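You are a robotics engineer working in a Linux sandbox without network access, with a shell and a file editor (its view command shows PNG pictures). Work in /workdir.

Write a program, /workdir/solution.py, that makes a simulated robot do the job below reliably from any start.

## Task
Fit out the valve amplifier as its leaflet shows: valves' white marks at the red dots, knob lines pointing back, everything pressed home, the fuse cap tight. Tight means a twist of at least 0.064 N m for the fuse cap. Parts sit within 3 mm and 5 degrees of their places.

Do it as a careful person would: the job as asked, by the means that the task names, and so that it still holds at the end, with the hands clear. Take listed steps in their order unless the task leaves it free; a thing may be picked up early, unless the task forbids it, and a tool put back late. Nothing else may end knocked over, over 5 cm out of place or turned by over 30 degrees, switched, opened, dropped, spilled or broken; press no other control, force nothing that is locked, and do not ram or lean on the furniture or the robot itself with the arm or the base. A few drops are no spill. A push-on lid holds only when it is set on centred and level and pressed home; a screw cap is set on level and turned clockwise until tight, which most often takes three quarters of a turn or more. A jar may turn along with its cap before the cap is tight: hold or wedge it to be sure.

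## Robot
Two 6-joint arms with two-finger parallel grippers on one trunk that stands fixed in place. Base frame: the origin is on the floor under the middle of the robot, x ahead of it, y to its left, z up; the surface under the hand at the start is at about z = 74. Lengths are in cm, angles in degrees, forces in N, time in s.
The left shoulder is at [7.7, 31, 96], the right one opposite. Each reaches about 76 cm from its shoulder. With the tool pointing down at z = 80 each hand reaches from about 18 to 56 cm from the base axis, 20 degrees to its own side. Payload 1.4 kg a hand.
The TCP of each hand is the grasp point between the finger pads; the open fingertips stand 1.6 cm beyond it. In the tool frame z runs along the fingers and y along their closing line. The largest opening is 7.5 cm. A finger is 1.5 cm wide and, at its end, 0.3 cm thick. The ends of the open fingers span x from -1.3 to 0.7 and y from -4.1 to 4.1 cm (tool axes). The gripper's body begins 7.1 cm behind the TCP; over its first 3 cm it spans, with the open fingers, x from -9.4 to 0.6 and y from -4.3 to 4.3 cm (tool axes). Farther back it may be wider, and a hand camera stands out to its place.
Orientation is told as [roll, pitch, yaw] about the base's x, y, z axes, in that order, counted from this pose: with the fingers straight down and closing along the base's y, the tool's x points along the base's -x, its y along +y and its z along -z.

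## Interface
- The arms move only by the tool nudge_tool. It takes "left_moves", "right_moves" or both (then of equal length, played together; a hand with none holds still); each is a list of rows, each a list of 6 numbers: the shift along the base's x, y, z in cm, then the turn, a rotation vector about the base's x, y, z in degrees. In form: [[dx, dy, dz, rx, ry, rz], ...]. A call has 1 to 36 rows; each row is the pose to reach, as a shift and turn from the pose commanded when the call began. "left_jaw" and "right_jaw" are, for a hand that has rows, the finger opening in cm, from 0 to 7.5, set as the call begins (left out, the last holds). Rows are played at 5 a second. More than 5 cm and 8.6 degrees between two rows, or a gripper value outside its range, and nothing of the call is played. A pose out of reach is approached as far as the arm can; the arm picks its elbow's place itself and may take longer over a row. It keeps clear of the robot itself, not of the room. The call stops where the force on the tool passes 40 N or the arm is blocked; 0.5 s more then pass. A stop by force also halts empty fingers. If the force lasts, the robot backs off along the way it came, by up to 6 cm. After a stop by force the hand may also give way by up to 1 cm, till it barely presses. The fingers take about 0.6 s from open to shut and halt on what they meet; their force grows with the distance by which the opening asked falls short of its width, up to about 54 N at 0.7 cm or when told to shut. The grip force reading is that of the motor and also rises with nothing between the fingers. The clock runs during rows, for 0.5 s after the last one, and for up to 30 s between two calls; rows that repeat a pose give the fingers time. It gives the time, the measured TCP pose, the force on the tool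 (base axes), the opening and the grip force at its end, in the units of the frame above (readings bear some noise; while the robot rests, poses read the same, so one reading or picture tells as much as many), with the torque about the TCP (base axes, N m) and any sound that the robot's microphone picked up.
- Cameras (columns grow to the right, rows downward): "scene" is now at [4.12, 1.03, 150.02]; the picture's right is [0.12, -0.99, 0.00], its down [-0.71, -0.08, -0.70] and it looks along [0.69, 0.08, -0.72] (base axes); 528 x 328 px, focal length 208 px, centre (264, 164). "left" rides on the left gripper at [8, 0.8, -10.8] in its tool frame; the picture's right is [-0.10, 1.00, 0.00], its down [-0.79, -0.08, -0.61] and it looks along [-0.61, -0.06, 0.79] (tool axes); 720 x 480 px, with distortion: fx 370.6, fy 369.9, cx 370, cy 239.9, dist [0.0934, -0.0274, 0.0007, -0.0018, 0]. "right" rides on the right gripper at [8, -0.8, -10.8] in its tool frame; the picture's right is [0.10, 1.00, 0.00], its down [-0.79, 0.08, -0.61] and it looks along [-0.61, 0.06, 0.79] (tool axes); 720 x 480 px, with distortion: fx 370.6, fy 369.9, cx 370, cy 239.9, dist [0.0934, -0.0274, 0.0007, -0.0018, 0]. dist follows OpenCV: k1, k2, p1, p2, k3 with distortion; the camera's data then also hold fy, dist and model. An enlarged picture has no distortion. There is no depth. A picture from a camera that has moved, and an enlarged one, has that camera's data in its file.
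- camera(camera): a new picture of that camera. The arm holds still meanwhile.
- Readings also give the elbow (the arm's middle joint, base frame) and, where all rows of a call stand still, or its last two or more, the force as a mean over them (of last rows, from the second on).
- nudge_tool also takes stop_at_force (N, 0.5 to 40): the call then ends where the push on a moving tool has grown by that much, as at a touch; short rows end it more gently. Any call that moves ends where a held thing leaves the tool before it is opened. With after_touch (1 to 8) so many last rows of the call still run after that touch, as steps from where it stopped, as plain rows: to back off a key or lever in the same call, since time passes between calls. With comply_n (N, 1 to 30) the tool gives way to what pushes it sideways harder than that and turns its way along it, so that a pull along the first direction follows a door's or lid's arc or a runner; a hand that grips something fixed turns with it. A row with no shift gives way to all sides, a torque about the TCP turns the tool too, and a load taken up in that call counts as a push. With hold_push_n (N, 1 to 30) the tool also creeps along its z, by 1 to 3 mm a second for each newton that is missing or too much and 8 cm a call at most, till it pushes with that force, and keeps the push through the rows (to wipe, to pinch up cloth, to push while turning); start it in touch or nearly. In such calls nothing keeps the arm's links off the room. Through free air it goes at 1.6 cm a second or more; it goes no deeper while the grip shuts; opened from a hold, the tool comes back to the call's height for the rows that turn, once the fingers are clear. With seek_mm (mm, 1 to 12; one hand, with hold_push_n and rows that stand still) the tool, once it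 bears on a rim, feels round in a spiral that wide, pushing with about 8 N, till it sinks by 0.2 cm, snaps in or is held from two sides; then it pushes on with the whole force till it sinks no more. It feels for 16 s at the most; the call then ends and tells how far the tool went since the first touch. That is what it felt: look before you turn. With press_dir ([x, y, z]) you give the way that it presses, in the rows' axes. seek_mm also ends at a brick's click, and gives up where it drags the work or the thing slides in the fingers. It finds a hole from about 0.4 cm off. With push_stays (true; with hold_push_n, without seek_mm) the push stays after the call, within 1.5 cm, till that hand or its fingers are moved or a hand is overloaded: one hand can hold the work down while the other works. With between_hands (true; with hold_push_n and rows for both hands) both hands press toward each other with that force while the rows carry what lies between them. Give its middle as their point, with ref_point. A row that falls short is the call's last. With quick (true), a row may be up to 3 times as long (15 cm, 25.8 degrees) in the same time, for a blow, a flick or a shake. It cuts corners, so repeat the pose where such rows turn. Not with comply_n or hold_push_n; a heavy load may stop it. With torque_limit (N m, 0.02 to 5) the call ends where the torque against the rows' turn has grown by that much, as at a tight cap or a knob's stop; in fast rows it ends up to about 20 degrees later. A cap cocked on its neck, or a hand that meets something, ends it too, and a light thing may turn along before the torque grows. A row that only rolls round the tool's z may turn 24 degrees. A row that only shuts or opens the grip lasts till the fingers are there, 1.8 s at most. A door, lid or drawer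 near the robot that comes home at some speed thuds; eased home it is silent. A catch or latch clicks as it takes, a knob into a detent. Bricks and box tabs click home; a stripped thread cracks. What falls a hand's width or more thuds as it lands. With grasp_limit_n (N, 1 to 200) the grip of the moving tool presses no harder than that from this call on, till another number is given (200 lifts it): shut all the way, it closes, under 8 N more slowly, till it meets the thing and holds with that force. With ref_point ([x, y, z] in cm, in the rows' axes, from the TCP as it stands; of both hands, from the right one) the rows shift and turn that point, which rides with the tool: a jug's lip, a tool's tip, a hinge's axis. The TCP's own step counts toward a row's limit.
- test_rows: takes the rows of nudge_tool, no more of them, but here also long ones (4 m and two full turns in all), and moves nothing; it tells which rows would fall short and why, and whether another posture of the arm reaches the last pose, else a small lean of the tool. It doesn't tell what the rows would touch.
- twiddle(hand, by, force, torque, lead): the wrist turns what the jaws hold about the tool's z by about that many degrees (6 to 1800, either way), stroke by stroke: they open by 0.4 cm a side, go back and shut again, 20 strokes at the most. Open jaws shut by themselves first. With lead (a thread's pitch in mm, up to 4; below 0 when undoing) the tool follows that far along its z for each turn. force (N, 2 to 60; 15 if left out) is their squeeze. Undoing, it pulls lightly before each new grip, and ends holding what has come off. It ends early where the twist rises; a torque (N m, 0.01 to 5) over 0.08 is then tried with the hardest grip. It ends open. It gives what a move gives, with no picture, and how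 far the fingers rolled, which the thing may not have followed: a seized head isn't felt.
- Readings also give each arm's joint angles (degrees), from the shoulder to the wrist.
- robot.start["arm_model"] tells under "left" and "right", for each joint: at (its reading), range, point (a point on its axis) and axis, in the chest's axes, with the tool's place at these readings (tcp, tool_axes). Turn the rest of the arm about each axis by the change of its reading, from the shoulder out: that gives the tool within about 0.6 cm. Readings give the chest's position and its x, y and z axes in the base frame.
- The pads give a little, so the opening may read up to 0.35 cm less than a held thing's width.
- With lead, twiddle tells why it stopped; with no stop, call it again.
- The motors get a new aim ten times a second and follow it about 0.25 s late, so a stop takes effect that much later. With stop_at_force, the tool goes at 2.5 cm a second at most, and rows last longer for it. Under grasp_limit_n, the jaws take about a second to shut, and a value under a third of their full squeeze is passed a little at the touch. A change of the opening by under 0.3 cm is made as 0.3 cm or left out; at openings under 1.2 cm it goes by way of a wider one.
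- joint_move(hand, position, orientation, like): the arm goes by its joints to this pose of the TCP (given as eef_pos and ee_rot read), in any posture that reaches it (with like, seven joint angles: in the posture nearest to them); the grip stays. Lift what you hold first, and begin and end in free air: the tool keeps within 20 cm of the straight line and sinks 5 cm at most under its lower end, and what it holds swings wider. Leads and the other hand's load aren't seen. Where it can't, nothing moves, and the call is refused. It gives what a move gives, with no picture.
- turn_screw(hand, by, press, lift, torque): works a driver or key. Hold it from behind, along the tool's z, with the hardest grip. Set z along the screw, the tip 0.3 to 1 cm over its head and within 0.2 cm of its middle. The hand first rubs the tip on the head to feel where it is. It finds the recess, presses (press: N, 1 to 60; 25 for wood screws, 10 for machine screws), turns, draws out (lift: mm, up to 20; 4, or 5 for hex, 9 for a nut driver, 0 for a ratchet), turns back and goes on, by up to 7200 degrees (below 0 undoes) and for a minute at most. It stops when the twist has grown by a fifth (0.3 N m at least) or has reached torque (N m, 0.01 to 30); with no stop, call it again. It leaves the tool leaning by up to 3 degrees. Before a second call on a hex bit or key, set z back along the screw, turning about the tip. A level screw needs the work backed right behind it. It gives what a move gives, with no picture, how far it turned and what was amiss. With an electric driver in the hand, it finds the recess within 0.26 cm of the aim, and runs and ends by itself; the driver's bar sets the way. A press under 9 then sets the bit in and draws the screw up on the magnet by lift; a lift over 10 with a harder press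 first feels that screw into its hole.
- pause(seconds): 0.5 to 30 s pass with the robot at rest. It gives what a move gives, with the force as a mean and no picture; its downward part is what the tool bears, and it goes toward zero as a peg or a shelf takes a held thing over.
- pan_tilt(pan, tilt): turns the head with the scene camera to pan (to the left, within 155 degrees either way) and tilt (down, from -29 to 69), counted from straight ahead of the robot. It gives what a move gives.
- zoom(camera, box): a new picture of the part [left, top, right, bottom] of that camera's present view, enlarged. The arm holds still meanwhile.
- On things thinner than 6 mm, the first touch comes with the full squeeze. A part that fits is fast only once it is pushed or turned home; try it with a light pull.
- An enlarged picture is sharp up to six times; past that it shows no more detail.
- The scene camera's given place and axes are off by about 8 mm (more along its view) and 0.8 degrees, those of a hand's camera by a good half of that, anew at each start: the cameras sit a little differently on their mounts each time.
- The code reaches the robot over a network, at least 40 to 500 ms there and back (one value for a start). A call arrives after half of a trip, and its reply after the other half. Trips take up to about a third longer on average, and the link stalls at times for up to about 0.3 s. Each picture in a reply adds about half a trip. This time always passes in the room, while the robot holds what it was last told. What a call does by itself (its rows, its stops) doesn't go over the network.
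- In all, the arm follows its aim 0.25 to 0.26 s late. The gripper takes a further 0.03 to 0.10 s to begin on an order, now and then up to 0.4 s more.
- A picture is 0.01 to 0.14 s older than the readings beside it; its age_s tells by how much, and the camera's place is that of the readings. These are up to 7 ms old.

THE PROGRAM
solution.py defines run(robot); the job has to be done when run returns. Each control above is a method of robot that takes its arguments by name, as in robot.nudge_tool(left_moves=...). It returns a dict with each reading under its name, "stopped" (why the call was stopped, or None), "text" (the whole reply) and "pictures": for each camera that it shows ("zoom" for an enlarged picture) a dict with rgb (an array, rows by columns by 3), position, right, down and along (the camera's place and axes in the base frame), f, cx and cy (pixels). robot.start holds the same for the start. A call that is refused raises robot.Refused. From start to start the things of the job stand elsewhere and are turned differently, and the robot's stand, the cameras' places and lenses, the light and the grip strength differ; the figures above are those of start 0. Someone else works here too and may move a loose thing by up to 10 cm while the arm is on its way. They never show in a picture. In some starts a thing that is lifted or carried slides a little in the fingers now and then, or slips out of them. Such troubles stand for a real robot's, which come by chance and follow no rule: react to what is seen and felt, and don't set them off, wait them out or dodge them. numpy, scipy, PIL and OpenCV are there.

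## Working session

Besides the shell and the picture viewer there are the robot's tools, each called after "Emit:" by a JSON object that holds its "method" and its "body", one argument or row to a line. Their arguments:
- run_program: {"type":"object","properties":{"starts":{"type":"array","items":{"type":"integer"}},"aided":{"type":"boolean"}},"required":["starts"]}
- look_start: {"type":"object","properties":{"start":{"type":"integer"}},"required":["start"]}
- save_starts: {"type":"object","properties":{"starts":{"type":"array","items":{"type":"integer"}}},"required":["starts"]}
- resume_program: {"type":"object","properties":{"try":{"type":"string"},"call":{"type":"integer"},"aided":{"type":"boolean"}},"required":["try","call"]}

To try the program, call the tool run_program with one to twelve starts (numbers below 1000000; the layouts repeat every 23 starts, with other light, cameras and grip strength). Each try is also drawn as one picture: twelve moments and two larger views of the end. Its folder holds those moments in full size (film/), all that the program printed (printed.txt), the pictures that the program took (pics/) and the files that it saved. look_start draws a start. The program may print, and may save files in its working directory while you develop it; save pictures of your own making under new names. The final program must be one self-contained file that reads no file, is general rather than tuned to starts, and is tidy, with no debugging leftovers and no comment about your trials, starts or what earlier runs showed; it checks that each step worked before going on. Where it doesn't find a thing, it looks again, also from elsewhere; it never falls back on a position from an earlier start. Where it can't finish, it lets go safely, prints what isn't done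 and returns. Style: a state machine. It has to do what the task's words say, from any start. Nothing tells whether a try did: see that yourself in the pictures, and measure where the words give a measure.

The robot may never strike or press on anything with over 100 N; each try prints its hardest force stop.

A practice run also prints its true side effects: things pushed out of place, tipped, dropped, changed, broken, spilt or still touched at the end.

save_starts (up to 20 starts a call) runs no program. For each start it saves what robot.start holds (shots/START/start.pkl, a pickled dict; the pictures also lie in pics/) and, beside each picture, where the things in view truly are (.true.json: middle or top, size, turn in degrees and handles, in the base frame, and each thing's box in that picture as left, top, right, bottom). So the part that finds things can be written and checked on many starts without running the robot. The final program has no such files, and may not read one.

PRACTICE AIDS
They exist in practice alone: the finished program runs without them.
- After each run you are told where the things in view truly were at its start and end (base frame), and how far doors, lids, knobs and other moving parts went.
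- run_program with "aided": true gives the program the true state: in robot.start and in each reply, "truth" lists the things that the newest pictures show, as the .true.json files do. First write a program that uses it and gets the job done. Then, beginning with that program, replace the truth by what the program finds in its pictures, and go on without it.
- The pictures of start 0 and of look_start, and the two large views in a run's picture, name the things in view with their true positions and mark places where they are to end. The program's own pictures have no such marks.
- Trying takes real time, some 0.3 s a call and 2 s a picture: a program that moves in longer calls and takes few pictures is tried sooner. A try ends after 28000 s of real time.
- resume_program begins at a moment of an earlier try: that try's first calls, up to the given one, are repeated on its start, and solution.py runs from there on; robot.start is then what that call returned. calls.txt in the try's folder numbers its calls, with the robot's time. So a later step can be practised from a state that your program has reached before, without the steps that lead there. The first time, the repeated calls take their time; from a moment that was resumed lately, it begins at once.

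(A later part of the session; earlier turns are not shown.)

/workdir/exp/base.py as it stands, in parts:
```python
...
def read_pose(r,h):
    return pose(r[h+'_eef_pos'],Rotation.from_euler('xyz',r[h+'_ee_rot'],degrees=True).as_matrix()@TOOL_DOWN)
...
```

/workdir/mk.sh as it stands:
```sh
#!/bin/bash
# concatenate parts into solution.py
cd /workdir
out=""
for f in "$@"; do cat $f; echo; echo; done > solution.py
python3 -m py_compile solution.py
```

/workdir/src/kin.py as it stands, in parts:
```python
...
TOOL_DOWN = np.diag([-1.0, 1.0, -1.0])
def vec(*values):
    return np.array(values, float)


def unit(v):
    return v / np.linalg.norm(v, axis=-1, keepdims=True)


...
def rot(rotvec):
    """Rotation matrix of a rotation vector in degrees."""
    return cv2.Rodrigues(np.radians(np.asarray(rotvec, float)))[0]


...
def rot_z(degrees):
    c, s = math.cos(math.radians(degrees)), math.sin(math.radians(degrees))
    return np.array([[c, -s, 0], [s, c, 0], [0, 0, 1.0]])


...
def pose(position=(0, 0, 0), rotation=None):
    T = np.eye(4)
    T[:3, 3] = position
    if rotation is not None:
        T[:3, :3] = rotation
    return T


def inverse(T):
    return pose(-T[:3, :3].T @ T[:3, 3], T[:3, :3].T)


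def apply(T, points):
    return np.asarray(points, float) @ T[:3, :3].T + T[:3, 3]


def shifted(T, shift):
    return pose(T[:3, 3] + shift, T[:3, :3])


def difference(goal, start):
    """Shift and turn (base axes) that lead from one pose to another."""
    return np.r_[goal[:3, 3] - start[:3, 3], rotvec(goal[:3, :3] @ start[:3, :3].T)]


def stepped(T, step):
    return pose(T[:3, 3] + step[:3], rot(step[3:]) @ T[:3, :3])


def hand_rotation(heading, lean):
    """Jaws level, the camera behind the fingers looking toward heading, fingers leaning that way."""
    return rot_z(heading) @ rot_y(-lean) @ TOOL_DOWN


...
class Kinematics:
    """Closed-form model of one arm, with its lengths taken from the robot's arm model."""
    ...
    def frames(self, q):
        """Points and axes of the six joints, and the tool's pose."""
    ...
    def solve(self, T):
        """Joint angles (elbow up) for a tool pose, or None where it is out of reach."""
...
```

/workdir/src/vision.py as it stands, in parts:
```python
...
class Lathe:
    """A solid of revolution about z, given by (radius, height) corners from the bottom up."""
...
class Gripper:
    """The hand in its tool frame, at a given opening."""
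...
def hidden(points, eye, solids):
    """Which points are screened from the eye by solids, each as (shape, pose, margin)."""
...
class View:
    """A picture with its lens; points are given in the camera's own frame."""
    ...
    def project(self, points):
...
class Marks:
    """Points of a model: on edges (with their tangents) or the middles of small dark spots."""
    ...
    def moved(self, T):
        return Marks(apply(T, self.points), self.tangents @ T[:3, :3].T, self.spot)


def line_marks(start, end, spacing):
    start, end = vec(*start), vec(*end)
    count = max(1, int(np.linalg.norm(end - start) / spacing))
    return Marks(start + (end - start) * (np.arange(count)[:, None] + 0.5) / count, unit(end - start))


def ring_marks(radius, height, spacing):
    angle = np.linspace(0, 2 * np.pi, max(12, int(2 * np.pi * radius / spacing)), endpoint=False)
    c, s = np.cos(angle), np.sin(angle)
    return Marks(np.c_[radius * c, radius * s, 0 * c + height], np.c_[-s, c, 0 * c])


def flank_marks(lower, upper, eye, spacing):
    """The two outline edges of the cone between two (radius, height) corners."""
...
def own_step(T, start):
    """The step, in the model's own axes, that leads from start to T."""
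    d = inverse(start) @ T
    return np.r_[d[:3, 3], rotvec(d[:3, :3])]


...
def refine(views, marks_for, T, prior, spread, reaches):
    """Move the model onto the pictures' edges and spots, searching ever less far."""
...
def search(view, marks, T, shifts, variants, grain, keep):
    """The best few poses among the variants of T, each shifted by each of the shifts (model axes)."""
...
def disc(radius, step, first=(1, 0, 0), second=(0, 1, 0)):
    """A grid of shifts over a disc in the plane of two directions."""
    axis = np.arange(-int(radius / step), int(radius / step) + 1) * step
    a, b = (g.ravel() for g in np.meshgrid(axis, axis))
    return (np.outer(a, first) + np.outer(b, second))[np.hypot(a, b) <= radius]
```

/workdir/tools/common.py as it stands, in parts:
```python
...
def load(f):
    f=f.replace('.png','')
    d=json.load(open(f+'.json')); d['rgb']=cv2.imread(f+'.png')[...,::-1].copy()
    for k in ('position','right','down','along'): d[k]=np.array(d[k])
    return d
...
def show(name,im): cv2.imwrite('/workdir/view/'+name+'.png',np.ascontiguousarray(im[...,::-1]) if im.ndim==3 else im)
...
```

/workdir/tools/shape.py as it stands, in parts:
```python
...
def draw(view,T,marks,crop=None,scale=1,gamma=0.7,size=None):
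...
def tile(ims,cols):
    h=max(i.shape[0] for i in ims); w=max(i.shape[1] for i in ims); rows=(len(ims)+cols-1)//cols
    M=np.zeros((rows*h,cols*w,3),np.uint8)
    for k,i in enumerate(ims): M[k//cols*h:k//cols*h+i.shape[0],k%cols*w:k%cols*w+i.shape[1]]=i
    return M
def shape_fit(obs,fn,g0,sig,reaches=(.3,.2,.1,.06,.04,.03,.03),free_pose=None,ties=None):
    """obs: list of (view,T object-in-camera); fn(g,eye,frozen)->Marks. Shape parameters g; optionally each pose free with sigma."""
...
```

View /workdir/view/a.png

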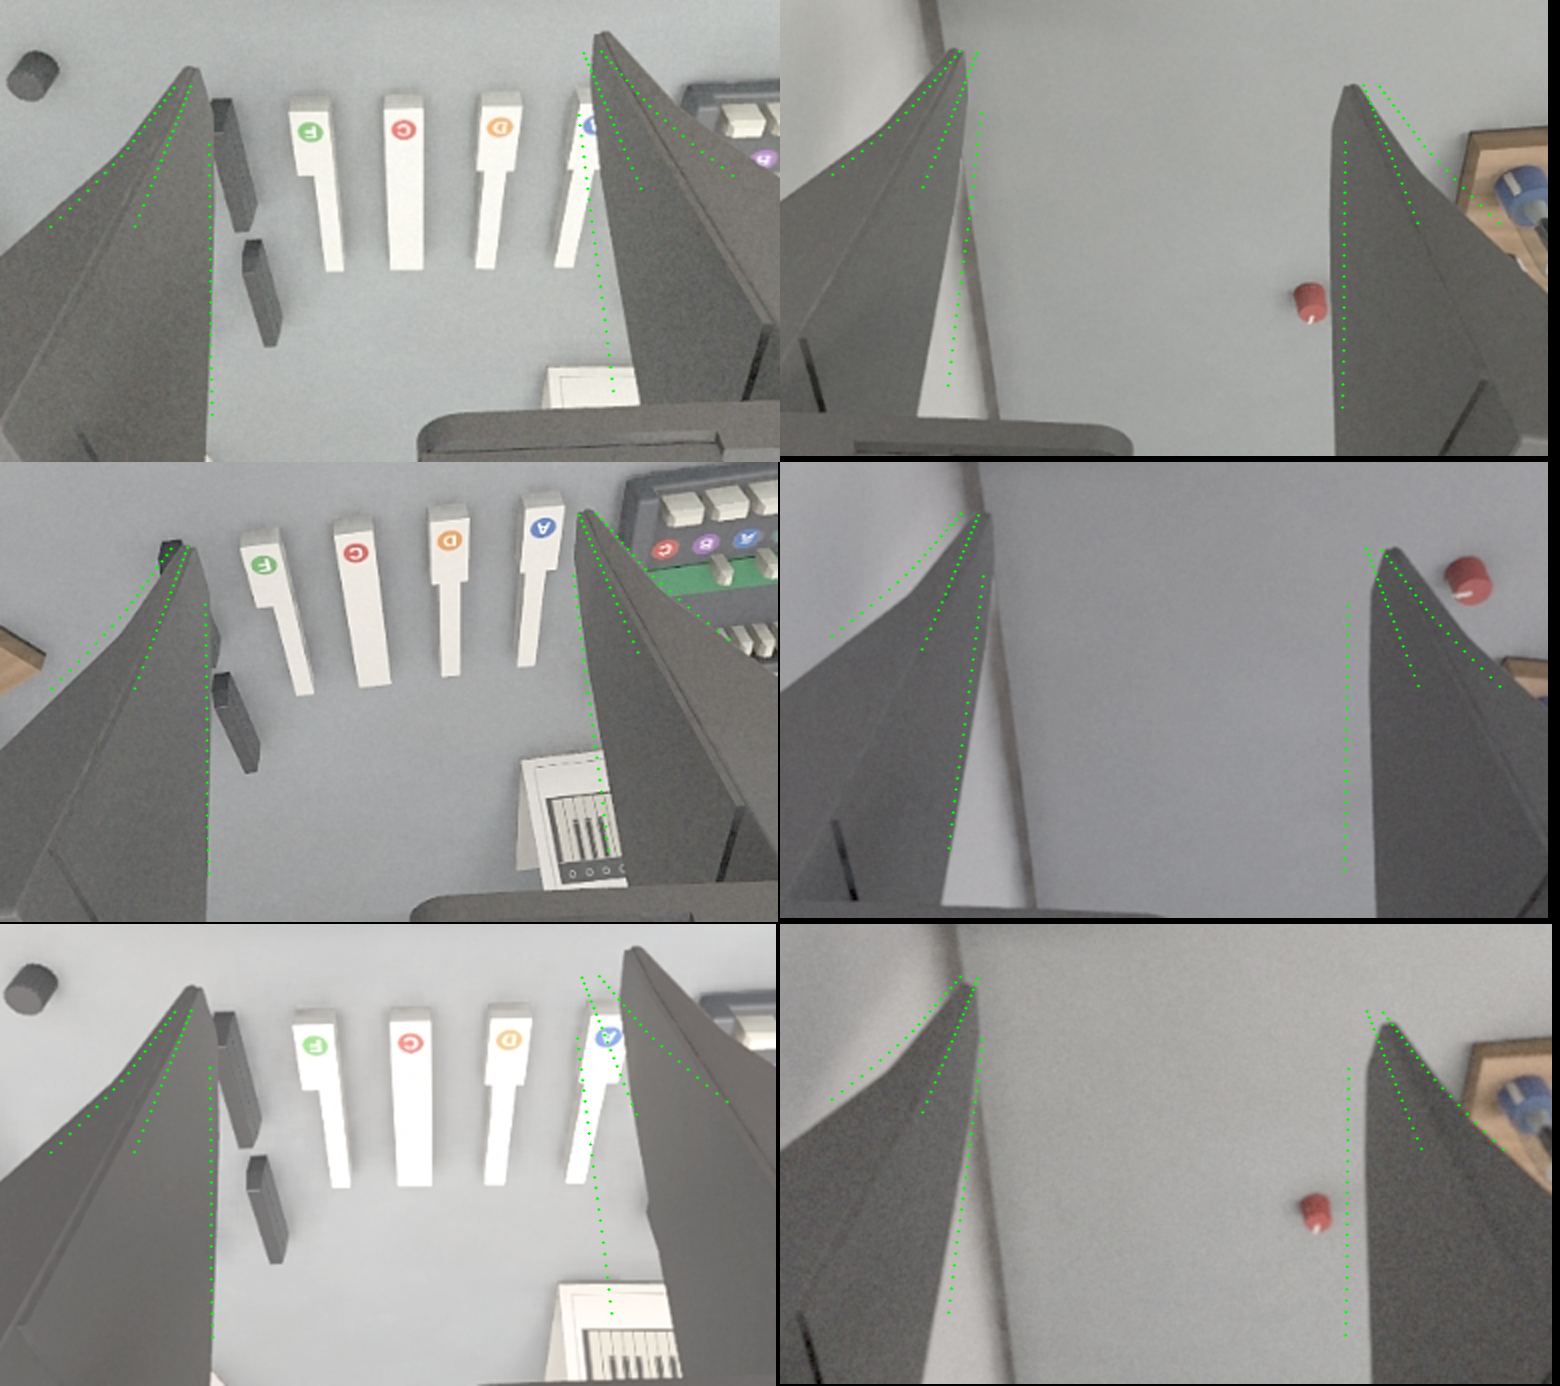

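```bash
cd /workdir; cat > /tmp/t.py <<'EOF'
import sys; sys.path.insert(0,'/workdir/tools')
from shape import *
exec(open('/workdir/exp/base.py').read())
def fing(g,gap):
    t0,t1,t2,t3,b0,b1,b2,zt,sl,fx,k1=g
    outer=[(fx,t0,zt-.05),(fx,t1,k1),(fx+.05,t2,-2.4),(fx+.1,t3,-3.8)]
    inner=[(fx-.1,0,zt),(b0,0,zt),(b1,sl*2,-.4),(b2,sl*4,-2.4)]
    m=Marks()
    for sd in (-1,1):
        for L in (outer,inner):
            for a,b in zip(L,L[1:]):
                a=vec(a[0],sd*(gap+a[1]),a[2]); b=vec(b[0],sd*(gap+b[1]),b[2]); t=(np.arange(8)[:,None]+.5)/8
                m+=Marks(a+(b-a)*t,unit(b-a))
        m+=Marks([(fx-.03,sd*(gap+t0*k),zt) for k in (.35,.5,.65)],(0,1,0))
    return m
g0=[.25,.65,1.4,2.1,-.7,-2.5,-4.3,1.6,0.0,.45,-.4]
obs=[];gaps=[];Ms=[]
for s in list(range(24))+[33,34]:
    st=pickle.load(open(f'/workdir/shots/{s}/start.pkl','rb'))
    for h in ('left','right'):
        v=View(st['pictures'][h]); M=inverse(read_pose(st,h))@v.pose; T=inverse(M); gap=st[h+'_opening']/2
        m=fing(g0,gap)
        c=search(v,m,T,disc(.9,.08,M[:3,0],M[:3,1]),[shifted(T,[0,0,d]) for d in (-.5,-.25,0,.25,.5)],.08,1)[0]
        obs.append((v,c)); gaps.append(gap); Ms.append(M)
cur=[0]
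def fn(g,eye,T,k):
    m=fing(g,3.745); return m,np.ones(len(m),bool)
g,sd,Ts,stt=shape_fit(obs,fn,g0,[.2]*7+[.002,.01,.002,.2],reaches=(.2,.15,.1,.1,.06,.05,.05),free_pose=[.2,.2,.2,.5,.5,.5])
print(g,sd,stt)
D=np.array([own_step(T,inverse(M)) for T,M in zip(Ts,Ms)])
print(D[::2].mean(0),D[::2].std(0)); print(D[1::2].mean(0),D[1::2].std(0))
N=np.array([inverse(T)[:3,3] for T in Ts]); print(N[::2].mean(0),N[::2].std(0),N[1::2].mean(0),N[1::2].std(0))
N=np.array([M[:3,3] for M in Ms]); print(N[::2].mean(0),N[::2].std(0),N[1::2].mean(0),N[1::2].std(0))
show('a',tile([draw(obs[i][0],Ts[i],fing(g,3.745),15,scale=1.6,gamma=.5) for i in np.argsort(stt)[[0,30]]],2))
EOF
python3 /tmp/t.py
```

```text
[ 0.27  0.74  1.24  1.77 -0.75 -2.6  -4.08  1.6   0.03  0.45 -1.08] [0.   0.   0.01 0.01 0.01 0.02 0.04 0.   0.   0.   0.01] [0.98, 0.98, 0.94, 0.98, 1.0, 0.63, 1.0, 0.97, 0.97, 0.99, 0.89, 0.99, 0.99, 0.98, 0.65, 0.64, 0.95, 1.0, 0.93, 0.98, 0.98, 0.69, 1.0, 0.99, 0.61, 0.97, 0.99, 0.67, 1.0, 1.0, 0.65, 0.99, 0.96, 1.0, 0.97, 0.98, 0.49, 0.99, 0.81, 1.0, 0.68, 0.63, 0.99, 0.98, 0.97, 0.99, 0.65, 0.7, 0.98, 0.99, 0.99, 0.97]
[ 0.09 -0.01 -0.01 -0.03  0.03  0.1 ] [0.39 0.36 0.35 0.25 0.44 0.29]
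[ 0.03 -0.02 -0.11 -0.09 -0.01 -0.02] [0.39 0.34 0.43 0.22 0.24 0.27]
[  7.9    0.78 -10.71] [0.36 0.33 0.33] [  7.96  -0.74 -10.77] [0.39 0.33 0.43]
[  7.98   0.78 -10.72] [0.11 0.08 0.02] [  7.99  -0.79 -10.88] [0.04 0.06 0.02]
```

View /workdir/view/a.png

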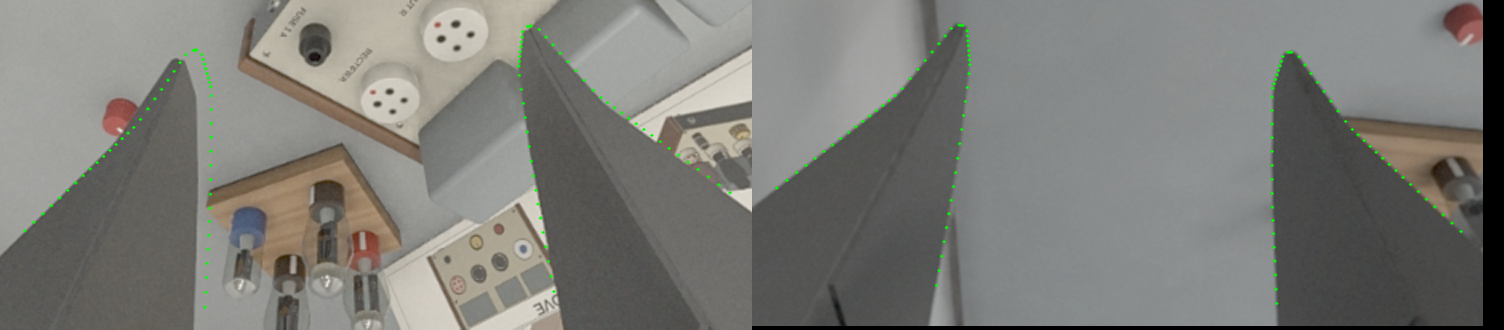

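```bash
cd /workdir; cat > src/arm.py <<'EOF'
# -------------------------------------------------------------------- arms

class Belief:
    """Kalman filter of how far the hand truly is from where the motors put it."""
    OFFSET, SAG, FOOT, TWIST, PLAY = slice(0, 6), slice(6, 10), slice(10, 13), slice(13, 16), slice(16, 22)
    SPREAD = vec(1.0, 1.0, 1.2, 2.0, 2.0, 2.0, 0.6, 0.6, 0.6, 0.6, 0.6, 0.6, 0.2, 0.5, 0.5, 0.5,
                 0.2, 0.25, 0.3, 0.5, 0.5, 0.5)
    LEVERS = vec(45.0, 25.0, 8.0, 8.0)

    def __init__(self, kinematics):
        self.kinematics = kinematics
        self.state = np.zeros(len(self.SPREAD))
        self.covariance = np.diag(self.SPREAD ** 2)
        self.joints = np.zeros(6)

    def kept(self, q):
        """How much of the play seen at the last look still holds at these joint angles."""
        return 0.97 * math.exp(-np.linalg.norm(q - self.joints) / 40.0)

    def tool(self, q, state=None):
        if state is None:
            state = self.state.copy()
            state[self.PLAY] *= self.kept(q)
        points, axes, T = self.kinematics.frames(q)
        lever = np.cross(axes, apply(T, (-4.4, 0, -12)) - points)[1:5, 2] / self.LEVERS
        true = q + state[self.OFFSET] + state[self.PLAY] + np.r_[0, state[self.SAG] * lever, 0]
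        return shifted(self.kinematics.frames(true)[2], state[self.FOOT]) @ pose(rotation=rot(state[self.TWIST]))

    def joints_for(self, goal):
        """Motor angles that bring the true hand to the goal, or None."""
        aim = goal
        for _ in range(4):
            q = self.kinematics.solve(aim)
            if q is None:
                return None
            aim = stepped(aim, difference(goal, self.tool(q)))
        return self.kinematics.solve(aim)

    def expect(self, q, mount, place):
        """Pose of a thing in the hand camera's frame, and its slopes against the state."""
        keep = np.ones(len(self.state))
        keep[self.PLAY] = self.kept(q)
        self.state, self.joints = self.state * keep, q
        self.covariance = self.covariance * np.outer(keep, keep) + np.diag((1 - keep ** 2) * self.SPREAD ** 2)
        T = inverse(self.tool(q, self.state) @ mount) @ place
        slopes = [own_step(inverse(self.tool(q, self.state + 0.01 * e) @ mount) @ place, T) / 0.01
                  for e in np.eye(len(self.state))]
        return T, np.array(slopes).T

    def learn(self, slopes, spread, step, remaining):
        gain = self.covariance @ slopes.T @ np.linalg.inv(spread)
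        self.state = self.state + gain @ step
        self.covariance = self.covariance - gain @ (spread - remaining) @ gain.T


class Arm:
    """One arm: its commanded pose, its readings and moves that allow for the joints' friction."""
    FRICTION = vec(0.22, 0.85, 0.65, 0.55, 0.35, 0.4)
    STIFFNESS = vec(80.0, 80.0, 80.0, 10.0, 10.0, 10.0)

    def __init__(self, link, side):
        self.link, self.side = link, side
        self.kinematics = Kinematics(link.robot.start["arm_model"][side], vec(0, 0, link.reading["chest position"][2]))
        self.belief = Belief(self.kinematics)
        self.command = self.read
        self.lag = {1: self.FRICTION.copy(), -1: -self.FRICTION}
        self.mount = inverse(self.read) @ View(link.robot.start["pictures"][side]).pose

    @property
    def read(self):
        turn = Rotation.from_euler("xyz", self.link.reading[self.side + "_ee_rot"], degrees=True)
        return pose(self.link.reading[self.side + "_eef_pos"], turn.as_matrix() @ TOOL_DOWN)

    @property
    def joints(self):
        q = self.kinematics.solve(self.read)
        return q if q is not None else np.delete(vec(*self.link.reading[self.side + "_joint angles"]), 2)

    @property
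    def tool(self):
        return self.belief.tool(self.joints)

    @property
    def opening(self):
        return self.link.reading[self.side + "_opening"]

    @property
    def force(self):
        reading = self.link.reading
        return vec(*(reading.get(self.side + "_mean force") or reading[self.side + "_wrist_force"]))

    def play(self, poses, jaw=None, **options):
        """Command these poses, one to a row; returns why the arm stopped early, or None."""
        for first in range(0, len(poses), 36):
            part = poses[first:first + 36]
            arguments = {self.side + "_moves": [difference(T, self.command).tolist() for T in part]}
            if jaw is not None:
                arguments[self.side + "_jaw"] = float(jaw)
            stopped = self.link.call("nudge_tool", **arguments, **options)["stopped"]
            self.command = self.read if stopped else part[-1]
            if stopped:
                return stopped
        return None

    def glide(self, path, pace=1.0, rest=0, **options):
        """Command the joints through a list of postures, in rows that are short enough."""
        poses, last = [], self.command
        q = self.kinematics.solve(last)
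        q = self.joints if q is None else q
        for goal in path:
            for share in np.linspace(0, 1, 2 + int(4 * np.abs(goal - q).max()))[1:]:
                T = self.kinematics.frames(q + share * (goal - q))[2]
                step = difference(T, last)
                if np.linalg.norm(step[:3]) > 3.0 * pace or np.linalg.norm(step[3:]) > 6.0 * pace:
                    poses.append(T)
                    last = T
            q = goal
        poses += [self.kinematics.frames(q)[2]] * (1 + rest)
        return self.play(poses, **options)

    def aim(self, goal):
        """The command that makes each joint stop at its goal, given how far it last trailed."""
        miss = goal - self.joints
        way = np.where(np.abs(miss) > 0.035, np.sign(miss), 0)
        now = self.kinematics.solve(self.command)
        now = self.joints if now is None else now
        idle = goal + np.clip(now - self.joints, 0.6 * self.lag[-1] + 0.4 * self.lag[1],
                              0.4 * self.lag[-1] + 0.6 * self.lag[1])
        return np.select([way > 0, way < 0], [goal + self.lag[1], goal + self.lag[-1]], idle), way

    def step(self, goal, **options):
        """One friction-compensated move of the joints to their goal."""
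        command, way = self.aim(goal)
        stopped = self.glide([command], **options)
        if not stopped:
            trail = command - self.joints
            for sign in (1, -1):
                limits = np.sort([sign * self.FRICTION * -0.5, sign * (self.FRICTION * 2 + 0.3)], axis=0)
                learnt = np.clip(self.lag[sign] + 0.7 * (trail - self.lag[sign]), *limits)
                self.lag[sign] = np.where(way == sign, learnt, self.lag[sign])
        return stopped

    def settle(self, goal, point=(0, 0, 0), within=0.05, tries=6, **options):
        """Bring the true hand to the goal, judged at a point of the tool frame; returns the miss."""
        miss = math.inf
        for _ in range(tries):
            q = self.belief.joints_for(goal)
            if q is None or self.step(q, **options):
                return math.inf
            miss = np.linalg.norm(apply(goal, point) - apply(self.tool, point))
            if miss < within and np.linalg.norm(difference(goal, self.tool)[3:]) < 10 * within:
                break
        return miss

    def grip(self, opening, rows=4, **options):
        return self.play([self.command] * rows, jaw=opening, **options)


class Link:
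    """The robot with its newest reading."""

    def __init__(self, robot):
        self.robot, self.reading = robot, robot.start

    def call(self, name, **arguments):
        self.reading = getattr(self.robot, name)(**arguments)
        return self.reading

    def picture(self, camera):
        return View(self.robot.camera(camera=camera)["pictures"][camera])

    def close_up(self, camera, view, points, border=0.0):
        """An enlarged picture round points (camera frame) of the camera's present view."""
        pixels = view.project(points)
        middle = (pixels.min(axis=0) + pixels.max(axis=0)) / 2
        half = np.ptp(pixels, axis=0) / 2 + border * view.focal / points[:, 2].mean()
        half = view.size * np.clip((half / view.size).max(), 1 / 12, 0.45)
        middle = np.clip(middle, half, view.size - half)
        box = np.r_[middle - half, middle + half].tolist()
        return View(self.robot.zoom(camera=camera, box=box)["pictures"]["zoom"])
EOF
cat > src/model.py <<'EOF'
# ------------------------------------------------- the amplifier and its parts
# The amplifier's frame lies on the table under its middle, x toward its back.

TABLE = 74.0
SOCKET_TOP = 6.4
PLATE = SOCKET_TOP - 1.7
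SOCKET_Y = {"driver": 8.8, "output L": 2.7, "output R": -3.1, "rectifier": -8.9}
HOLES = np.array([(-0.6, 0.595), (-0.6, -0.595), (0.55, 0.555), (0.55, -0.555), (-1.39, 0.0)])
FRONT_ROW = -5.84
DIALS = {"small knob": (6.2, 1.448), "large knob": (0.0, 1.9)}
HOLDER_Y = -8.5
SOCKET = Lathe([(1.8, PLATE), (1.8, SOCKET_TOP)])
SHAFT = Lathe([(0.62, PLATE), (0.62, PLATE + 0.25), (0.3, PLATE + 0.25), (0.3, PLATE + 1.49)])
HOLDER = Lathe([(0.937, PLATE), (0.937, PLATE + 1.3), (0.625, PLATE + 1.3), (0.625, PLATE + 2.13)])
TRANSFORMERS = [Box((4.0, 5.5, PLATE), (8.4, 10.9, 10.2)), Box((4.0, -1.1, PLATE), (8.4, 4.3, 10.2)),
                Box((4.0, -11.1, PLATE), (8.4, -3.4, 11.4))]
CHASSIS = [Box((-8.5, -12, 0), (8.5, 12, PLATE)), Box((-8.7, 12, 0), (8.7, 13.2, PLATE + 0.2)),
           Box((-8.7, -13.2, 0), (8.7, -12, PLATE + 0.2))]
FITTINGS = ([(SOCKET, pose((0, y, 0))) for y in SOCKET_Y.values()]
            + [(SHAFT, pose((FRONT_ROW, y, 0))) for y, _ in DIALS.values()]
            + [(HOLDER, pose((FRONT_ROW, HOLDER_Y, 0)))] + [(box, np.eye(4)) for box in TRANSFORMERS])


def amplifier_marks(eye, screens=()):
    """Holes, dots, dial ticks and edges of the amplifier that can be seen from the eye."""
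    marks = Marks([(x, y + dy, SOCKET_TOP) for y in SOCKET_Y.values() for x, dy in HOLES], (1, 0, 0), 0.21)
    for y, radius in DIALS.values():
        angles = np.radians(27.0 * np.arange(-5, 6))
        marks += Marks([(FRONT_ROW + radius * math.cos(a), y + radius * math.sin(a), PLATE) for a in angles],
                       (1, 0, 0), 0.1)
    marks += line_marks((-8.31, -11.5, PLATE - 0.13), (-8.31, 11.5, PLATE - 0.13), 0.7)
    for y in (-11.9, 11.92):
        marks += line_marks((-8, y, PLATE - 0.04), (3.5, y, PLATE - 0.04), 0.7)
    for box in TRANSFORMERS:
        low, high = box.middle[1] - box.half[1] + 0.5, box.middle[1] + box.half[1] - 0.5
        marks += line_marks((4.03, low, PLATE), (4.03, high, PLATE), 0.9)
    for y in SOCKET_Y.values():
        marks += ring_marks(1.77, SOCKET_TOP - 0.03, 0.8).moved(pose((0, y, 0)))
    at = vec(FRONT_ROW, HOLDER_Y, 0)
    corners = list(zip(HOLDER.r, HOLDER.z))
    holder = flank_marks(*corners[:2], eye - at, 0.2) + flank_marks(*corners[2:], eye - at, 0.2)
    for corner in (corners[0], corners[1], corners[3], (0.34, HOLDER.top - 0.02)):
        holder += ring_marks(*corner, 0.25)
    marks += holder.moved(pose(at))
    solids = [(shape, place, -0.06) for shape, place in FITTINGS] + list(screens)
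    return marks[~hidden(marks.points, eye, solids)]


def finger_marks(opening):
    """The outline of the two fingers as their own camera sees it, in the tool frame."""
    outer = [(0.45, 0.27, 1.55), (0.45, 0.74, -1.08), (0.5, 1.24, -2.4), (0.55, 1.77, -3.8)]
    inner = [(0.35, 0.0, 1.6), (-0.75, 0.0, 1.6), (-2.6, 0.06, -0.4), (-4.08, 0.12, -2.4)]
    marks = Marks()
    for side in (-1, 1):
        for corners in (outer, inner):
            corners = [(x, side * (opening / 2 + y), z) for x, y, z in corners]
            for start, end in zip(corners, corners[1:]):
                marks += line_marks(start, end, 0.2)
        marks += Marks([(0.42, side * (opening / 2 + y), 1.6) for y in (0.1, 0.135, 0.17)], (0, 1, 0))
    return marks
EOF
cat > src/see.py <<'EOF'
# ------------------------------------------------- seeing with a hand camera

def calibrate_mount(arm, view):
    """Find where the hand camera truly sits from the open fingers in its picture."""
    T, marks = inverse(arm.mount), finger_marks(arm.opening)
    depths = [shifted(T, (0, 0, d)) for d in np.arange(-1.6, 1.7, 0.2)]
    starts = search(view, marks, T, disc(1.6, 0.08, arm.mount[:3, 0], arm.mount[:3, 1]), depths, 0.08, 3)
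    fits = [refine([view], lambda _: marks, start, start, (1, 1, 1, 0.4, 0.4, 0.4), (0.2, 0.12, 0.08, 0.05, 0.05))
            for start in starts]
    best = max(fits, key=lambda fit: fit.support)
    if best.support > 0.75:
        arm.mount = inverse(best.T)
    return best.support > 0.75


def sight_amplifier(arm, view, place, solids):
    """Find the amplifier in a hand camera's picture and correct the belief about the hand by it."""
    expected, slopes = arm.belief.expect(arm.joints, arm.mount, place)
    spread = slopes @ arm.belief.covariance @ slopes.T + np.diag(vec(0.02, 0.02, 0.02, 0.05, 0.05, 0.05) ** 2)
    local = [(shape, inverse(place) @ at, margin) for shape, at, margin in solids]

    def marks_for(T):
        hand = (Gripper(arm.opening), inverse(T) @ inverse(arm.mount), 0.15)
        return amplifier_marks(inverse(T)[:3, 3], local + [hand])

    marks = marks_for(expected)
    doubt = math.sqrt(np.linalg.eigvalsh(spread[:3, :3])[-1])
    fits = [refine([view], marks_for, expected, expected, spread, (0.3, 0.2, 0.12, 0.07, 0.05))]
    if fits[0].support < 0.7:
        turns, heights = ((-5, -2.5, 0, 2.5, 5), (-1.4, -0.7, 0, 0.7, 1.4)) if doubt > 0.5 else ((-1.5, 0, 1.5), (0,))
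        variants = [expected @ pose((0, 0, z), rot_z(turn)) for turn in turns for z in heights]
        for start in search(view, marks, expected, disc(min(4 * doubt + 0.6, 3.5), 0.2), variants, 0.2, 3):
            fits.append(refine([view], marks_for, start, expected, spread, (0.5, 0.4, 0.3, 0.2, 0.12, 0.07, 0.05)))
    best = max(fits, key=lambda fit: fit.support)
    if best.support > 0.5:
        arm.belief.learn(slopes, spread, own_step(best.T, expected), best.covariance)
    return best
EOF
cat > exp/dbg.py <<'EOF'
import pickle, time
np.set_printoptions(precision=2,suppress=True,linewidth=220)
LOGF=open('log.txt','w'); KEEP=[]
def log(*a): print(*a,file=LOGF,flush=True)
def keep(**k):
    KEEP.append(k); pickle.dump(KEEP,open('keep.pkl','wb'))
def truth(r,word):
    return [(t['centre'],t['yaw'],t['tilt']) for t in r.get('truth',[]) if word in t['name']]
def state(a,tag=''):
    r=a.link.reading; qc=a.kinematics.solve(a.command); T=a.tool
    log(f"{tag:9s} t={r['time']:.0f} p={T[:3,3]} cmd-q={qc-a.joints if qc is not None else None} F={a.force} M={r[a.side+'_torque']} o={a.opening} g={r[a.side+'_finger_force']}", r['stopped'] or '', r.get('sound') or r.get('sounds') or '')
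EOF
cat > exp/e4.py <<'EOF'
def run(robot):
    link=Link(robot); R=Arm(link,'right'); L=Arm(link,'left')
    AMP=pose((54,2,74))
    for a in (R,L): log(calibrate_mount(a,View(robot.start['pictures'][a.side])),a.mount[:3,3])
    def go(a,T,**k):
        a.glide([a.belief.joints_for(T)],**k)
    def sight(a,solids=()):
        v=link.picture(a.side); before=a.tool; t=time.process_time()
        f=sight_amplifier(a,v,AMP,solids)
        log('sight',round(f.support,2),f.count,difference(a.tool,before),difference(a.tool,a.read),round(time.process_time()-t,2))
        keep(kind='sight',side=a.side,q=a.joints,qc=a.kinematics.solve(a.command),tool=AMP@inverse(f.T)@inverse(a.mount),cov=f.covariance,support=f.support)
        return v
    go(R,pose((38,-20,97),hand_rotation(20,15)))
    for p,h,l in [((48,-3,91),25,20),((50,-8,89),0,20),((48,4,89),40,35),((49,-4,88),-20,30),((48,-4,88),60,20),((47,-6,88),20,5),((52,8,88),35,40),((45,-2,93),0,25),((49,-5,87),30,25)]:
        go(R,pose(p,hand_rotation(h,l)),rest=1); sight(R)
    G=pose((49,-5,87),hand_rotation(30,25))
    for d in [(0,0,0),(.3,0,0),(.3,.3,0),(.3,.3,-.3),(.2,.3,-.6),(.2,.2,-.9),(.1,.2,-.9),(.2,.2,-.9),(.2,.3,-.9),(.2,.3,-1.5)]:
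        g=shifted(G,d)
        for i in range(4):
            R.step(R.belief.joints_for(g)); e=difference(g,R.tool); log('   step',e,R.lag[1],R.lag[-1])
            if np.linalg.norm(e[:3])<.04: break
        sight(R)
    # stiffness: push on the table
    go(R,pose((42,-5,93),hand_rotation(30,25))); go(R,pose((38,-8,78),hand_rotation(30,30)),jaw=0)
    R.settle(pose((38,-8,76.2),hand_rotation(30,30)))
    for k in range(16):
        R.play([shifted(R.command,(0,0,-.4))]*3); state(R,'push'); keep(kind='push',q=R.joints,qc=R.kinematics.solve(R.command),F=R.force,M=link.reading['right_torque'])
        if R.force[2]>25 or R.force[2]<-25: break
    log(link.reading['text'])
    R.play([shifted(R.command,(0,0,4))]*3); R.play([shifted(R.command,(0,0,3))]*3); state(R,'up')
EOF
./mk.sh src/{kin,vision,model,arm,see}.py exp/dbg.py exp/e4.py
```

```text
(no output)
```

Emit:
{"method": "run_program", "body": {
  "starts": [0],
  "aided": true
}}

```text
start 0: the program ran to its end; ended at 112 s after 87 calls; force stops 0; side effects: none; picture: runs/007_start0/film.png
truly, at the start (base frame, cm): small driver valve middle [44.7, -25.1, 79.0], turned -37.0 degrees; black output valve middle [43.7, -18.0, 79.9], turned -52.0 degrees; black output valve middle [51.8, -24.2, 79.9], turned -122.0 degrees; red rectifier valve middle [50.8, -17.0, 79.6], turned -102.0 degrees; valve shield middle [62.6, 26.3, 78.8], turned -112.0 degrees; fuse cap middle [41.5, 24.3, 75.1], turned -111.0 degrees; large knob middle [36.9, 15.9, 74.9], turned -51.0 degrees; small knob middle [57.2, -35.2, 74.9], turned -96.0 degrees; black key middle [48.2, 34.0, 75.3], turned -89.0 degrees; white high c key middle [50.7, 44.4, 74.8], turned -91.0 degrees; white d key middle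 [50.7, 49.8, 74.8], turned -92.0 degrees; white f key middle [50.7, 39.0, 74.8], turned -91.0 degrees; white a key middle [50.7, 55.2, 74.8], turned -92.0 degrees; black key middle [60.0, 34.0, 75.3], turned -88.0 degrees; fuse block middle [54.7, 24.8, 74.8], turned -90.0 degrees; valve block middle [47.8, -21.1, 75.0], turned -82.0 degrees
truly, at the end (base frame, cm): black output valve middle [43.7, -18.0, 79.9], turned -52.0 degrees; black output valve middle [51.8, -24.2, 79.9], turned -122.0 degrees; red rectifier valve middle [50.8, -17.0, 79.6], turned -102.0 degrees; valve shield middle [62.6, 26.3, 78.8], turned -112.0 degrees; fuse cap middle [41.5, 24.3, 75.1], turned -111.0 degrees; large knob middle [36.9, 15.9, 74.9], turned -51.0 degrees; small knob middle [57.2, -35.2, 74.9], turned -96.0 degrees; valve block middle [47.8, -21.1, 75.0], turned -82.0 degrees; valve amplifier middle [54.0, 2.0, 79.7], turned -90.0 degrees; black key middle [48.2, 34.0, 75.3], turned -89.0 degrees; white high c key middle [50.7, 44.4, 74.8], turned -91.0 degrees; white d key middle [50.7, 49.8, 74.8], turned -92.0 degrees; white f key middle [50.7, 39.0, 74.8], turned -91.0 degrees; white a key middle [50.7, 55.2, 74.8], turned -92.0 degrees; fuse block middle [54.7, 24.8, 74.8], turned -90.0 degrees; black key middle [60.0, 34.0, 75.3], turned -88.0 degrees
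```

```bash
cd /workdir; d=$(ls -d runs/*|tail -1); echo $d; cut -c1-200 $d/log.txt | grep -v '^left_\|^chest\|^head'
```

```text
runs/007_start0
True [  8.01  -0.59 -11.04]
True [  7.38   0.61 -10.83]
sight 0.91 344 [-0.08 -0.4  -0.68  0.43  1.27 -2.71] [-0.08 -0.4  -0.68  0.43  1.27 -2.71] 1.0
sight 0.87 321 [-0.11  0.35 -0.01  0.21  0.    0.27] [-0.21 -0.05 -0.68  0.77  0.94 -2.4 ] 0.74
sight 0.94 208 [ 0.06 -0.29 -0.15 -0.41  0.01 -0.37] [-0.15 -0.55 -0.92  0.37  1.71 -2.43] 0.76
sight 0.88 261 [-0.07  0.38  0.02  0.69 -0.14  0.35] [-0.11 -0.02 -0.74  1.14  0.41 -2.08] 0.91
sight 0.88 335 [ 0.03 -0.13  0.04 -0.49 -0.13 -0.1 ] [-0.25 -0.4  -0.66 -0.14  1.52 -2.55] 0.14
sight 0.91 298 [-0.09  0.09  0.05  0.14  0.1   0.05] [-0.19 -0.12 -0.53 -0.01  0.97 -2.61] 0.14
sight 0.86 104 [ 0.07 -0.23 -0.17 -0.14  0.18 -0.27] [-0.12 -0.54 -1.01  0.65  1.9  -2.26] 0.62
sight 0.94 371 [-0.12  0.23 -0.02  0.27  0.09  0.27] [-0.18 -0.08 -0.76  0.79  0.88 -2.21] 0.91
sight 0.86 336 [ 0.01 -0.    0.05 -0.16 -0.13 -0.1 ] [-0.31 -0.23 -0.71  0.57  1.34 -2.39] 0.14
   step [ 0.07 -0.02  0.17  0.22 -0.17 -0.19] [0.22 0.7  0.65 0.55 0.35 0.4 ] [-0.28 -0.85 -0.65 -0.55 -0.39 -0.3 ]
   step [-0.07 -0.03  0.09 -0.27  0.1   0.18] [0.22 0.7  0.65 0.55 0.35 0.28] [-0.23 -0.86 -0.65 -0.21 -0.3  -0.3 ]
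   step [ 0.1  -0.04  0.1   0.22 -0.17 -0.19] [0.13 0.7  0.65 0.42 0.3  0.28] [-0.23 -0.86 -0.61 -0.21 -0.3  -0.23]
   step [ 0.11  0.08  0.2  -0.   -0.31  0.28] [0.13 0.7  0.41 0.42 0.3  0.09] [-0.19 -0.89 -0.61 -0.14 -0.27 -0.23]
sight 0.86 338 [ 0.01 -0.01 -0.03 -0.05  0.03  0.07] [-0.31 -0.24 -0.73  0.49  1.37 -2.34] 0.14
   step [ 0.15  0.02 -0.05 -0.12 -0.1   0.11] [0.13 0.95 0.41 0.48 0.3  0.09] [-0.2  -0.89 -0.93 -0.14 -0.27 -0.36]
   step [-0.08 -0.09 -0.07  0.05  0.13  0.14] [0.13 0.84 0.41 0.37 0.16 0.09] [-0.2  -0.89 -0.65 -0.14 -0.27 -0.47]
   step [ 0.06  0.02  0.02  0.03 -0.   -0.2 ] [0.13 0.84 0.22 0.37 0.16 0.09] [-0.21 -0.79 -0.65 -0.06 -0.22 -0.34]
   step [ 0.08  0.    0.01  0.01 -0.13  0.05] [0.13 0.89 0.22 0.3  0.17 0.02] [-0.21 -0.79 -0.71 -0.06 -0.22 -0.34]
sight 0.86 336 [ 0.01  0.01  0.04  0.07 -0.01  0.  ] [-0.3  -0.23 -0.7   0.56  1.37 -2.34] 0.12
   step [0.06 0.06 0.08 0.25 0.08 0.02] [ 0.09  0.96  0.22  0.43 -0.01  0.04] [-0.21 -0.79 -0.95 -0.06 -0.22 -0.34]
   step [-0.13  0.    0.05  0.12  0.11  0.08] [ 0.09  0.77  0.22  0.41 -0.01  0.04] [-0.19 -0.79 -0.71 -0.06 -0.34 -0.34]
   step [ 0.   -0.06  0.04  0.02 -0.07 -0.01] [ 0.09  0.77  0.35  0.41 -0.01  0.04] [-0.19 -0.89 -0.71 -0.06 -0.34 -0.34]
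   step [ 0.01  0.15  0.07  0.07 -0.15  0.09] [ 0.09  0.77  0.26  0.41 -0.01  0.04] [-0.09 -0.89 -0.71 -0.1  -0.34 -0.31]
sight 0.87 336 [ 0.03 -0.07 -0.04 -0.06  0.01 -0.12] [-0.27 -0.3  -0.74  0.5   1.37 -2.46] 0.13
   step [-0.11 -0.08 -0.05 -0.14  0.25 -0.08] [ 0.08  0.75  0.32  0.41 -0.01  0.04] [-0.09 -0.89 -0.71  0.06 -0.34 -0.31]
   step [ 0.01  0.04  0.06  0.02  0.   -0.08] [ 0.08  0.75  0.18  0.51 -0.01  0.12] [-0.09 -0.89 -0.71  0.06 -0.34 -0.31]
   step [-0.03 -0.01  0.02  0.03  0.    0.02] [ 0.08  0.69  0.18  0.49 -0.01  0.12] [-0.09 -0.89 -0.64  0.06 -0.34 -0.31]
sight 0.86 337 [ 0.1  -0.11  0.07 -0.   -0.12 -0.11] [-0.17 -0.41 -0.67  0.51  1.25 -2.57] 0.14
   step [-0.09 -0.   -0.2  -0.23  0.19  0.14] [ 0.14  0.69  0.24  0.49 -0.01  0.05] [-0.09 -0.76 -0.64  0.07 -0.3  -0.31]
   step [ 0.2   0.19  0.19  0.25 -0.56  0.14] [0.2  0.67 0.06 0.49 0.02 0.05] [-0.09 -0.76 -0.64  0.07 -0.3  -0.36]
   step [-0.08 -0.14 -0.24 -0.03  0.21 -0.07] [ 0.12  0.67  0.06  0.49 -0.05  0.05] [-0.09 -0.76 -0.24 -0.17 -0.3  -0.36]
   step [-0.14 -0.01 -0.18 -0.16  0.24 -0.02] [ 0.12  0.67  0.23  0.49 -0.05  0.05] [-0.03 -0.76 -0.24 -0.19 -0.26 -0.36]
sight 0.87 335 [-0.05  0.09 -0.02  0.06  0.07  0.12] [-0.23 -0.32 -0.7   0.57  1.34 -2.44] 0.12
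   step [ 0.01 -0.13 -0.06 -0.03  0.05 -0.1 ] [ 0.12  0.63  0.39  0.49 -0.06  0.05] [-0.12 -0.76 -0.24 -0.26 -0.26 -0.36]
   step [ 0.03 -0.09  0.1   0.02 -0.03 -0.1 ] [ 0.12  0.63  0.4   0.49 -0.06  0.05] [-0.2  -0.86 -0.24 -0.21 -0.26 -0.36]
   step [ 0.22  0.11  0.11  0.27 -0.58 -0.04] [ 0.12  0.63  0.4   0.08 -0.06  0.05] [-0.19 -0.91 -0.24 -0.21 -0.26 -0.36]
   step [ 0.04 -0.01 -0.    0.02 -0.03 -0.1 ] [ 0.12  0.63  0.4   0.08 -0.03  0.05] [-0.19 -0.88 -0.24 -0.23 -0.26 -0.36]
sight 0.86 334 [-0.05  0.06 -0.06  0.01  0.09  0.05] [-0.29 -0.26 -0.76  0.57  1.42 -2.4 ] 0.12
   step [ 0.05 -0.11  0.16  0.01 -0.13 -0.15] [0.12 0.63 0.43 0.08 0.01 0.05] [-0.19 -1.04 -0.24 -0.18 -0.26 -0.36]
   step [ 0.12  0.06  0.13  0.06 -0.21 -0.15] [0.12 0.63 0.2  0.13 0.1  0.05] [-0.18 -1.   -0.24 -0.18 -0.26 -0.36]
   step [ 0.06 -0.12  0.01 -0.05 -0.04 -0.05] [ 0.12  0.6   0.2   0.11  0.12 -0.02] [-0.18 -1.   -0.2  -0.18 -0.26 -0.36]
   step [-0.08 -0.05 -0.22 -0.03  0.09 -0.1 ] [ 0.12  0.6   0.55  0.11  0.12 -0.02] [-0.18 -1.01 -0.2  -0.18 -0.26 -0.29]
sight 0.85 338 [-0.01  0.01  0.    0.03  0.02  0.02] [-0.29 -0.25 -0.76  0.61  1.45 -2.38] 0.13
   step [ 0.04 -0.03  0.21 -0.02 -0.15  0.14] [ 0.12  0.48  0.44  0.11  0.13 -0.15] [-0.2  -1.01 -0.2  -0.03 -0.26 -0.29]
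   step [-0.07 -0.12 -0.07 -0.24  0.19  0.04] [ 0.12  0.48  0.44  0.25  0.13 -0.15] [-0.2  -1.   -0.14 -0.03 -0.26 -0.38]
   step [0.05 0.   0.15 0.2  0.   0.06] [ 0.12  0.48  0.31  0.36 -0.03 -0.15] [-0.27 -1.   -0.14 -0.03 -0.26 -0.43]
   step [-0.03 -0.04 -0.26 -0.03 -0.15 -0.26] [ 0.12  0.48  0.31 -0.19 -0.03 -0.15] [-0.25 -1.04  0.33 -0.03 -0.11 -0.28]
sight 0.84 337 [ 0.02  0.02  0.02 -0.01 -0.08  0.03] [-0.27 -0.23 -0.74  0.59  1.37 -2.35] 0.13
   step [ 0.02 -0.09 -0.08  0.08  0.11 -0.41] [ 0.03  0.49  0.41 -0.19 -0.03  0.06] [-0.25 -1.04  0.33 -0.11 -0.11 -0.28]
   step [-0.03  0.03 -0.06 -0.07  0.02 -0.19] [ 0.03  0.49  0.44 -0.19 -0.03  0.22] [-0.19 -1.04  0.33 -0.14 -0.11 -0.28]
   step [ 0.2   0.04  0.25  0.2  -0.4  -0.09] [-0.02  0.42  0.23 -0.19 -0.    0.23] [-0.19 -1.04  0.33 -0.17 -0.11 -0.28]
   step [ 0.03  0.12  0.12  0.09 -0.23  0.01] [-0.02  0.42  0.23 -0.19  0.06  0.23] [-0.1  -1.11  0.28 -0.23 -0.11 -0.28]
sight 0.84 343 [-0.02  0.01 -0.01 -0.02  0.04  0.03] [-0.3  -0.22 -0.75  0.57  1.39 -2.33] 0.13
   step [-0.23 -0.23 -0.42 -0.49  0.52  0.24] [-0.06  0.51  0.64 -0.19  0.07 -0.01] [-0.1  -1.11  0.28 -0.24 -0.11 -0.28]
   step [ 0.14 -0.05  0.18  0.19 -0.22 -0.37] [-0.06  0.42  0.55 -0.19  0.07 -0.01] [-0.19 -1.11  0.28 -0.24 -0.11 -0.11]
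   step [ 0.09  0.15  0.14  0.11 -0.27 -0.02] [-0.06  0.42  0.55 -0.19  0.13  0.07] [-0.11 -1.1   0.07 -0.24 -0.11 -0.11]
   step [-0.03  0.01  0.07 -0.03  0.11 -0.07] [-0.05  0.42  0.55 -0.19  0.14  0.14] [-0.11 -1.1  -0.09 -0.24 -0.11 -0.11]
sight 0.83 344 [ 0.03 -0.04 -0.01  0.01  0.02 -0.05] [-0.27 -0.28 -0.76  0.59  1.42 -2.37] 0.12
push      t=97 p=[37.93 -8.04 75.91] cmd-q=[ 0.15  0.56  0.05 -0.35 -0.07 -0.  ] F=[-0.43 -0.16  1.24] M=[-0.04, 0.01, -0.01] o=0.0 g=41.5  
push      t=98 p=[37.95 -7.98 75.51] cmd-q=[ 0.1   0.49  0.17 -0.4  -0.04  0.04] F=[-0.83 -0.31  1.44] M=[-0.03, 0.01, 0.0] o=0.0 g=41.2  
push      t=100 p=[38.   -7.99 75.32] cmd-q=[ 0.15  0.82  0.3  -0.87 -0.07 -0.  ] F=[-2.02 -1.57  5.23] M=[-0.01, 0.03, -0.02] o=0.0 g=41.6  
push      t=101 p=[38.   -7.99 75.29] cmd-q=[ 0.15  1.52  0.37 -1.63 -0.07 -0.  ] F=[-3.16 -1.94  7.87] M=[-0.04, 0.08, -0.03] o=0.0 g=41.2  
push      t=103 p=[38.   -7.97 75.24] cmd-q=[ 0.12  2.17  0.45 -2.37 -0.08 -0.02] F=[-3.79 -2.95 11.84] M=[-0.05, 0.09, -0.02] o=0.0 g=41.4  
push      t=104 p=[38.   -7.98 75.21] cmd-q=[ 0.14  2.89  0.48 -3.11 -0.07 -0.01] F=[-6.   -3.86 15.92] M=[-0.06, 0.12, 0.02] o=0.0 g=41.1  
push      t=106 p=[37.97 -7.94 75.2 ] cmd-q=[ 0.07  3.65  0.5  -3.9  -0.06  0.02] F=[-7.5  -5.53 19.29] M=[-0.05, 0.15, -0.03] o=0.0 g=41.4  
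push      t=107 p=[37.99 -7.97 75.17] cmd-q=[ 0.11  4.38  0.51 -4.64 -0.09 -0.03] F=[-9.77 -6.41 23.38] M=[-0.05, 0.13, -0.05] o=0.0 g=41.7  
push      t=109 p=[37.96 -7.93 75.15] cmd-q=[ 0.04  5.14  0.5  -5.39 -0.07 -0.  ] F=[-10.78  -7.44  26.31] M=[-0.05, 0.18, 0.01] o=0.0 g=41.4  
time: 108.6
right_eef_pos: [38.37, -7.55, 75.68]
right_ee_rot: [-1.5, -30.6, 33.2]
right_wrist_force: [-12.3, -7.9, 26.4]
right_mean force: [-10.78, -7.44, 26.31]
right_torque: [-0.05, 0.18, 0.01]
right_opening: 0.0
right_finger_force: 41.4
right_joint angles: [35.7, 31.0, 0.0, 125.2, -6.8, 92.8, 2.1]
right_elbow: [18.7, -20.9, 118.6]
right joints allow a turn about the tool's z of: [120.0, -120.0]
up        t=112 p=[37.57 -8.21 78.9 ] cmd-q=[ 0.07 -0.4  -0.53  0.39 -0.03 -0.  ] F=[-0.76 -0.58 -1.69] M=[-0.01, -0.04, -0.01] o=0.0 g=41.7  
```

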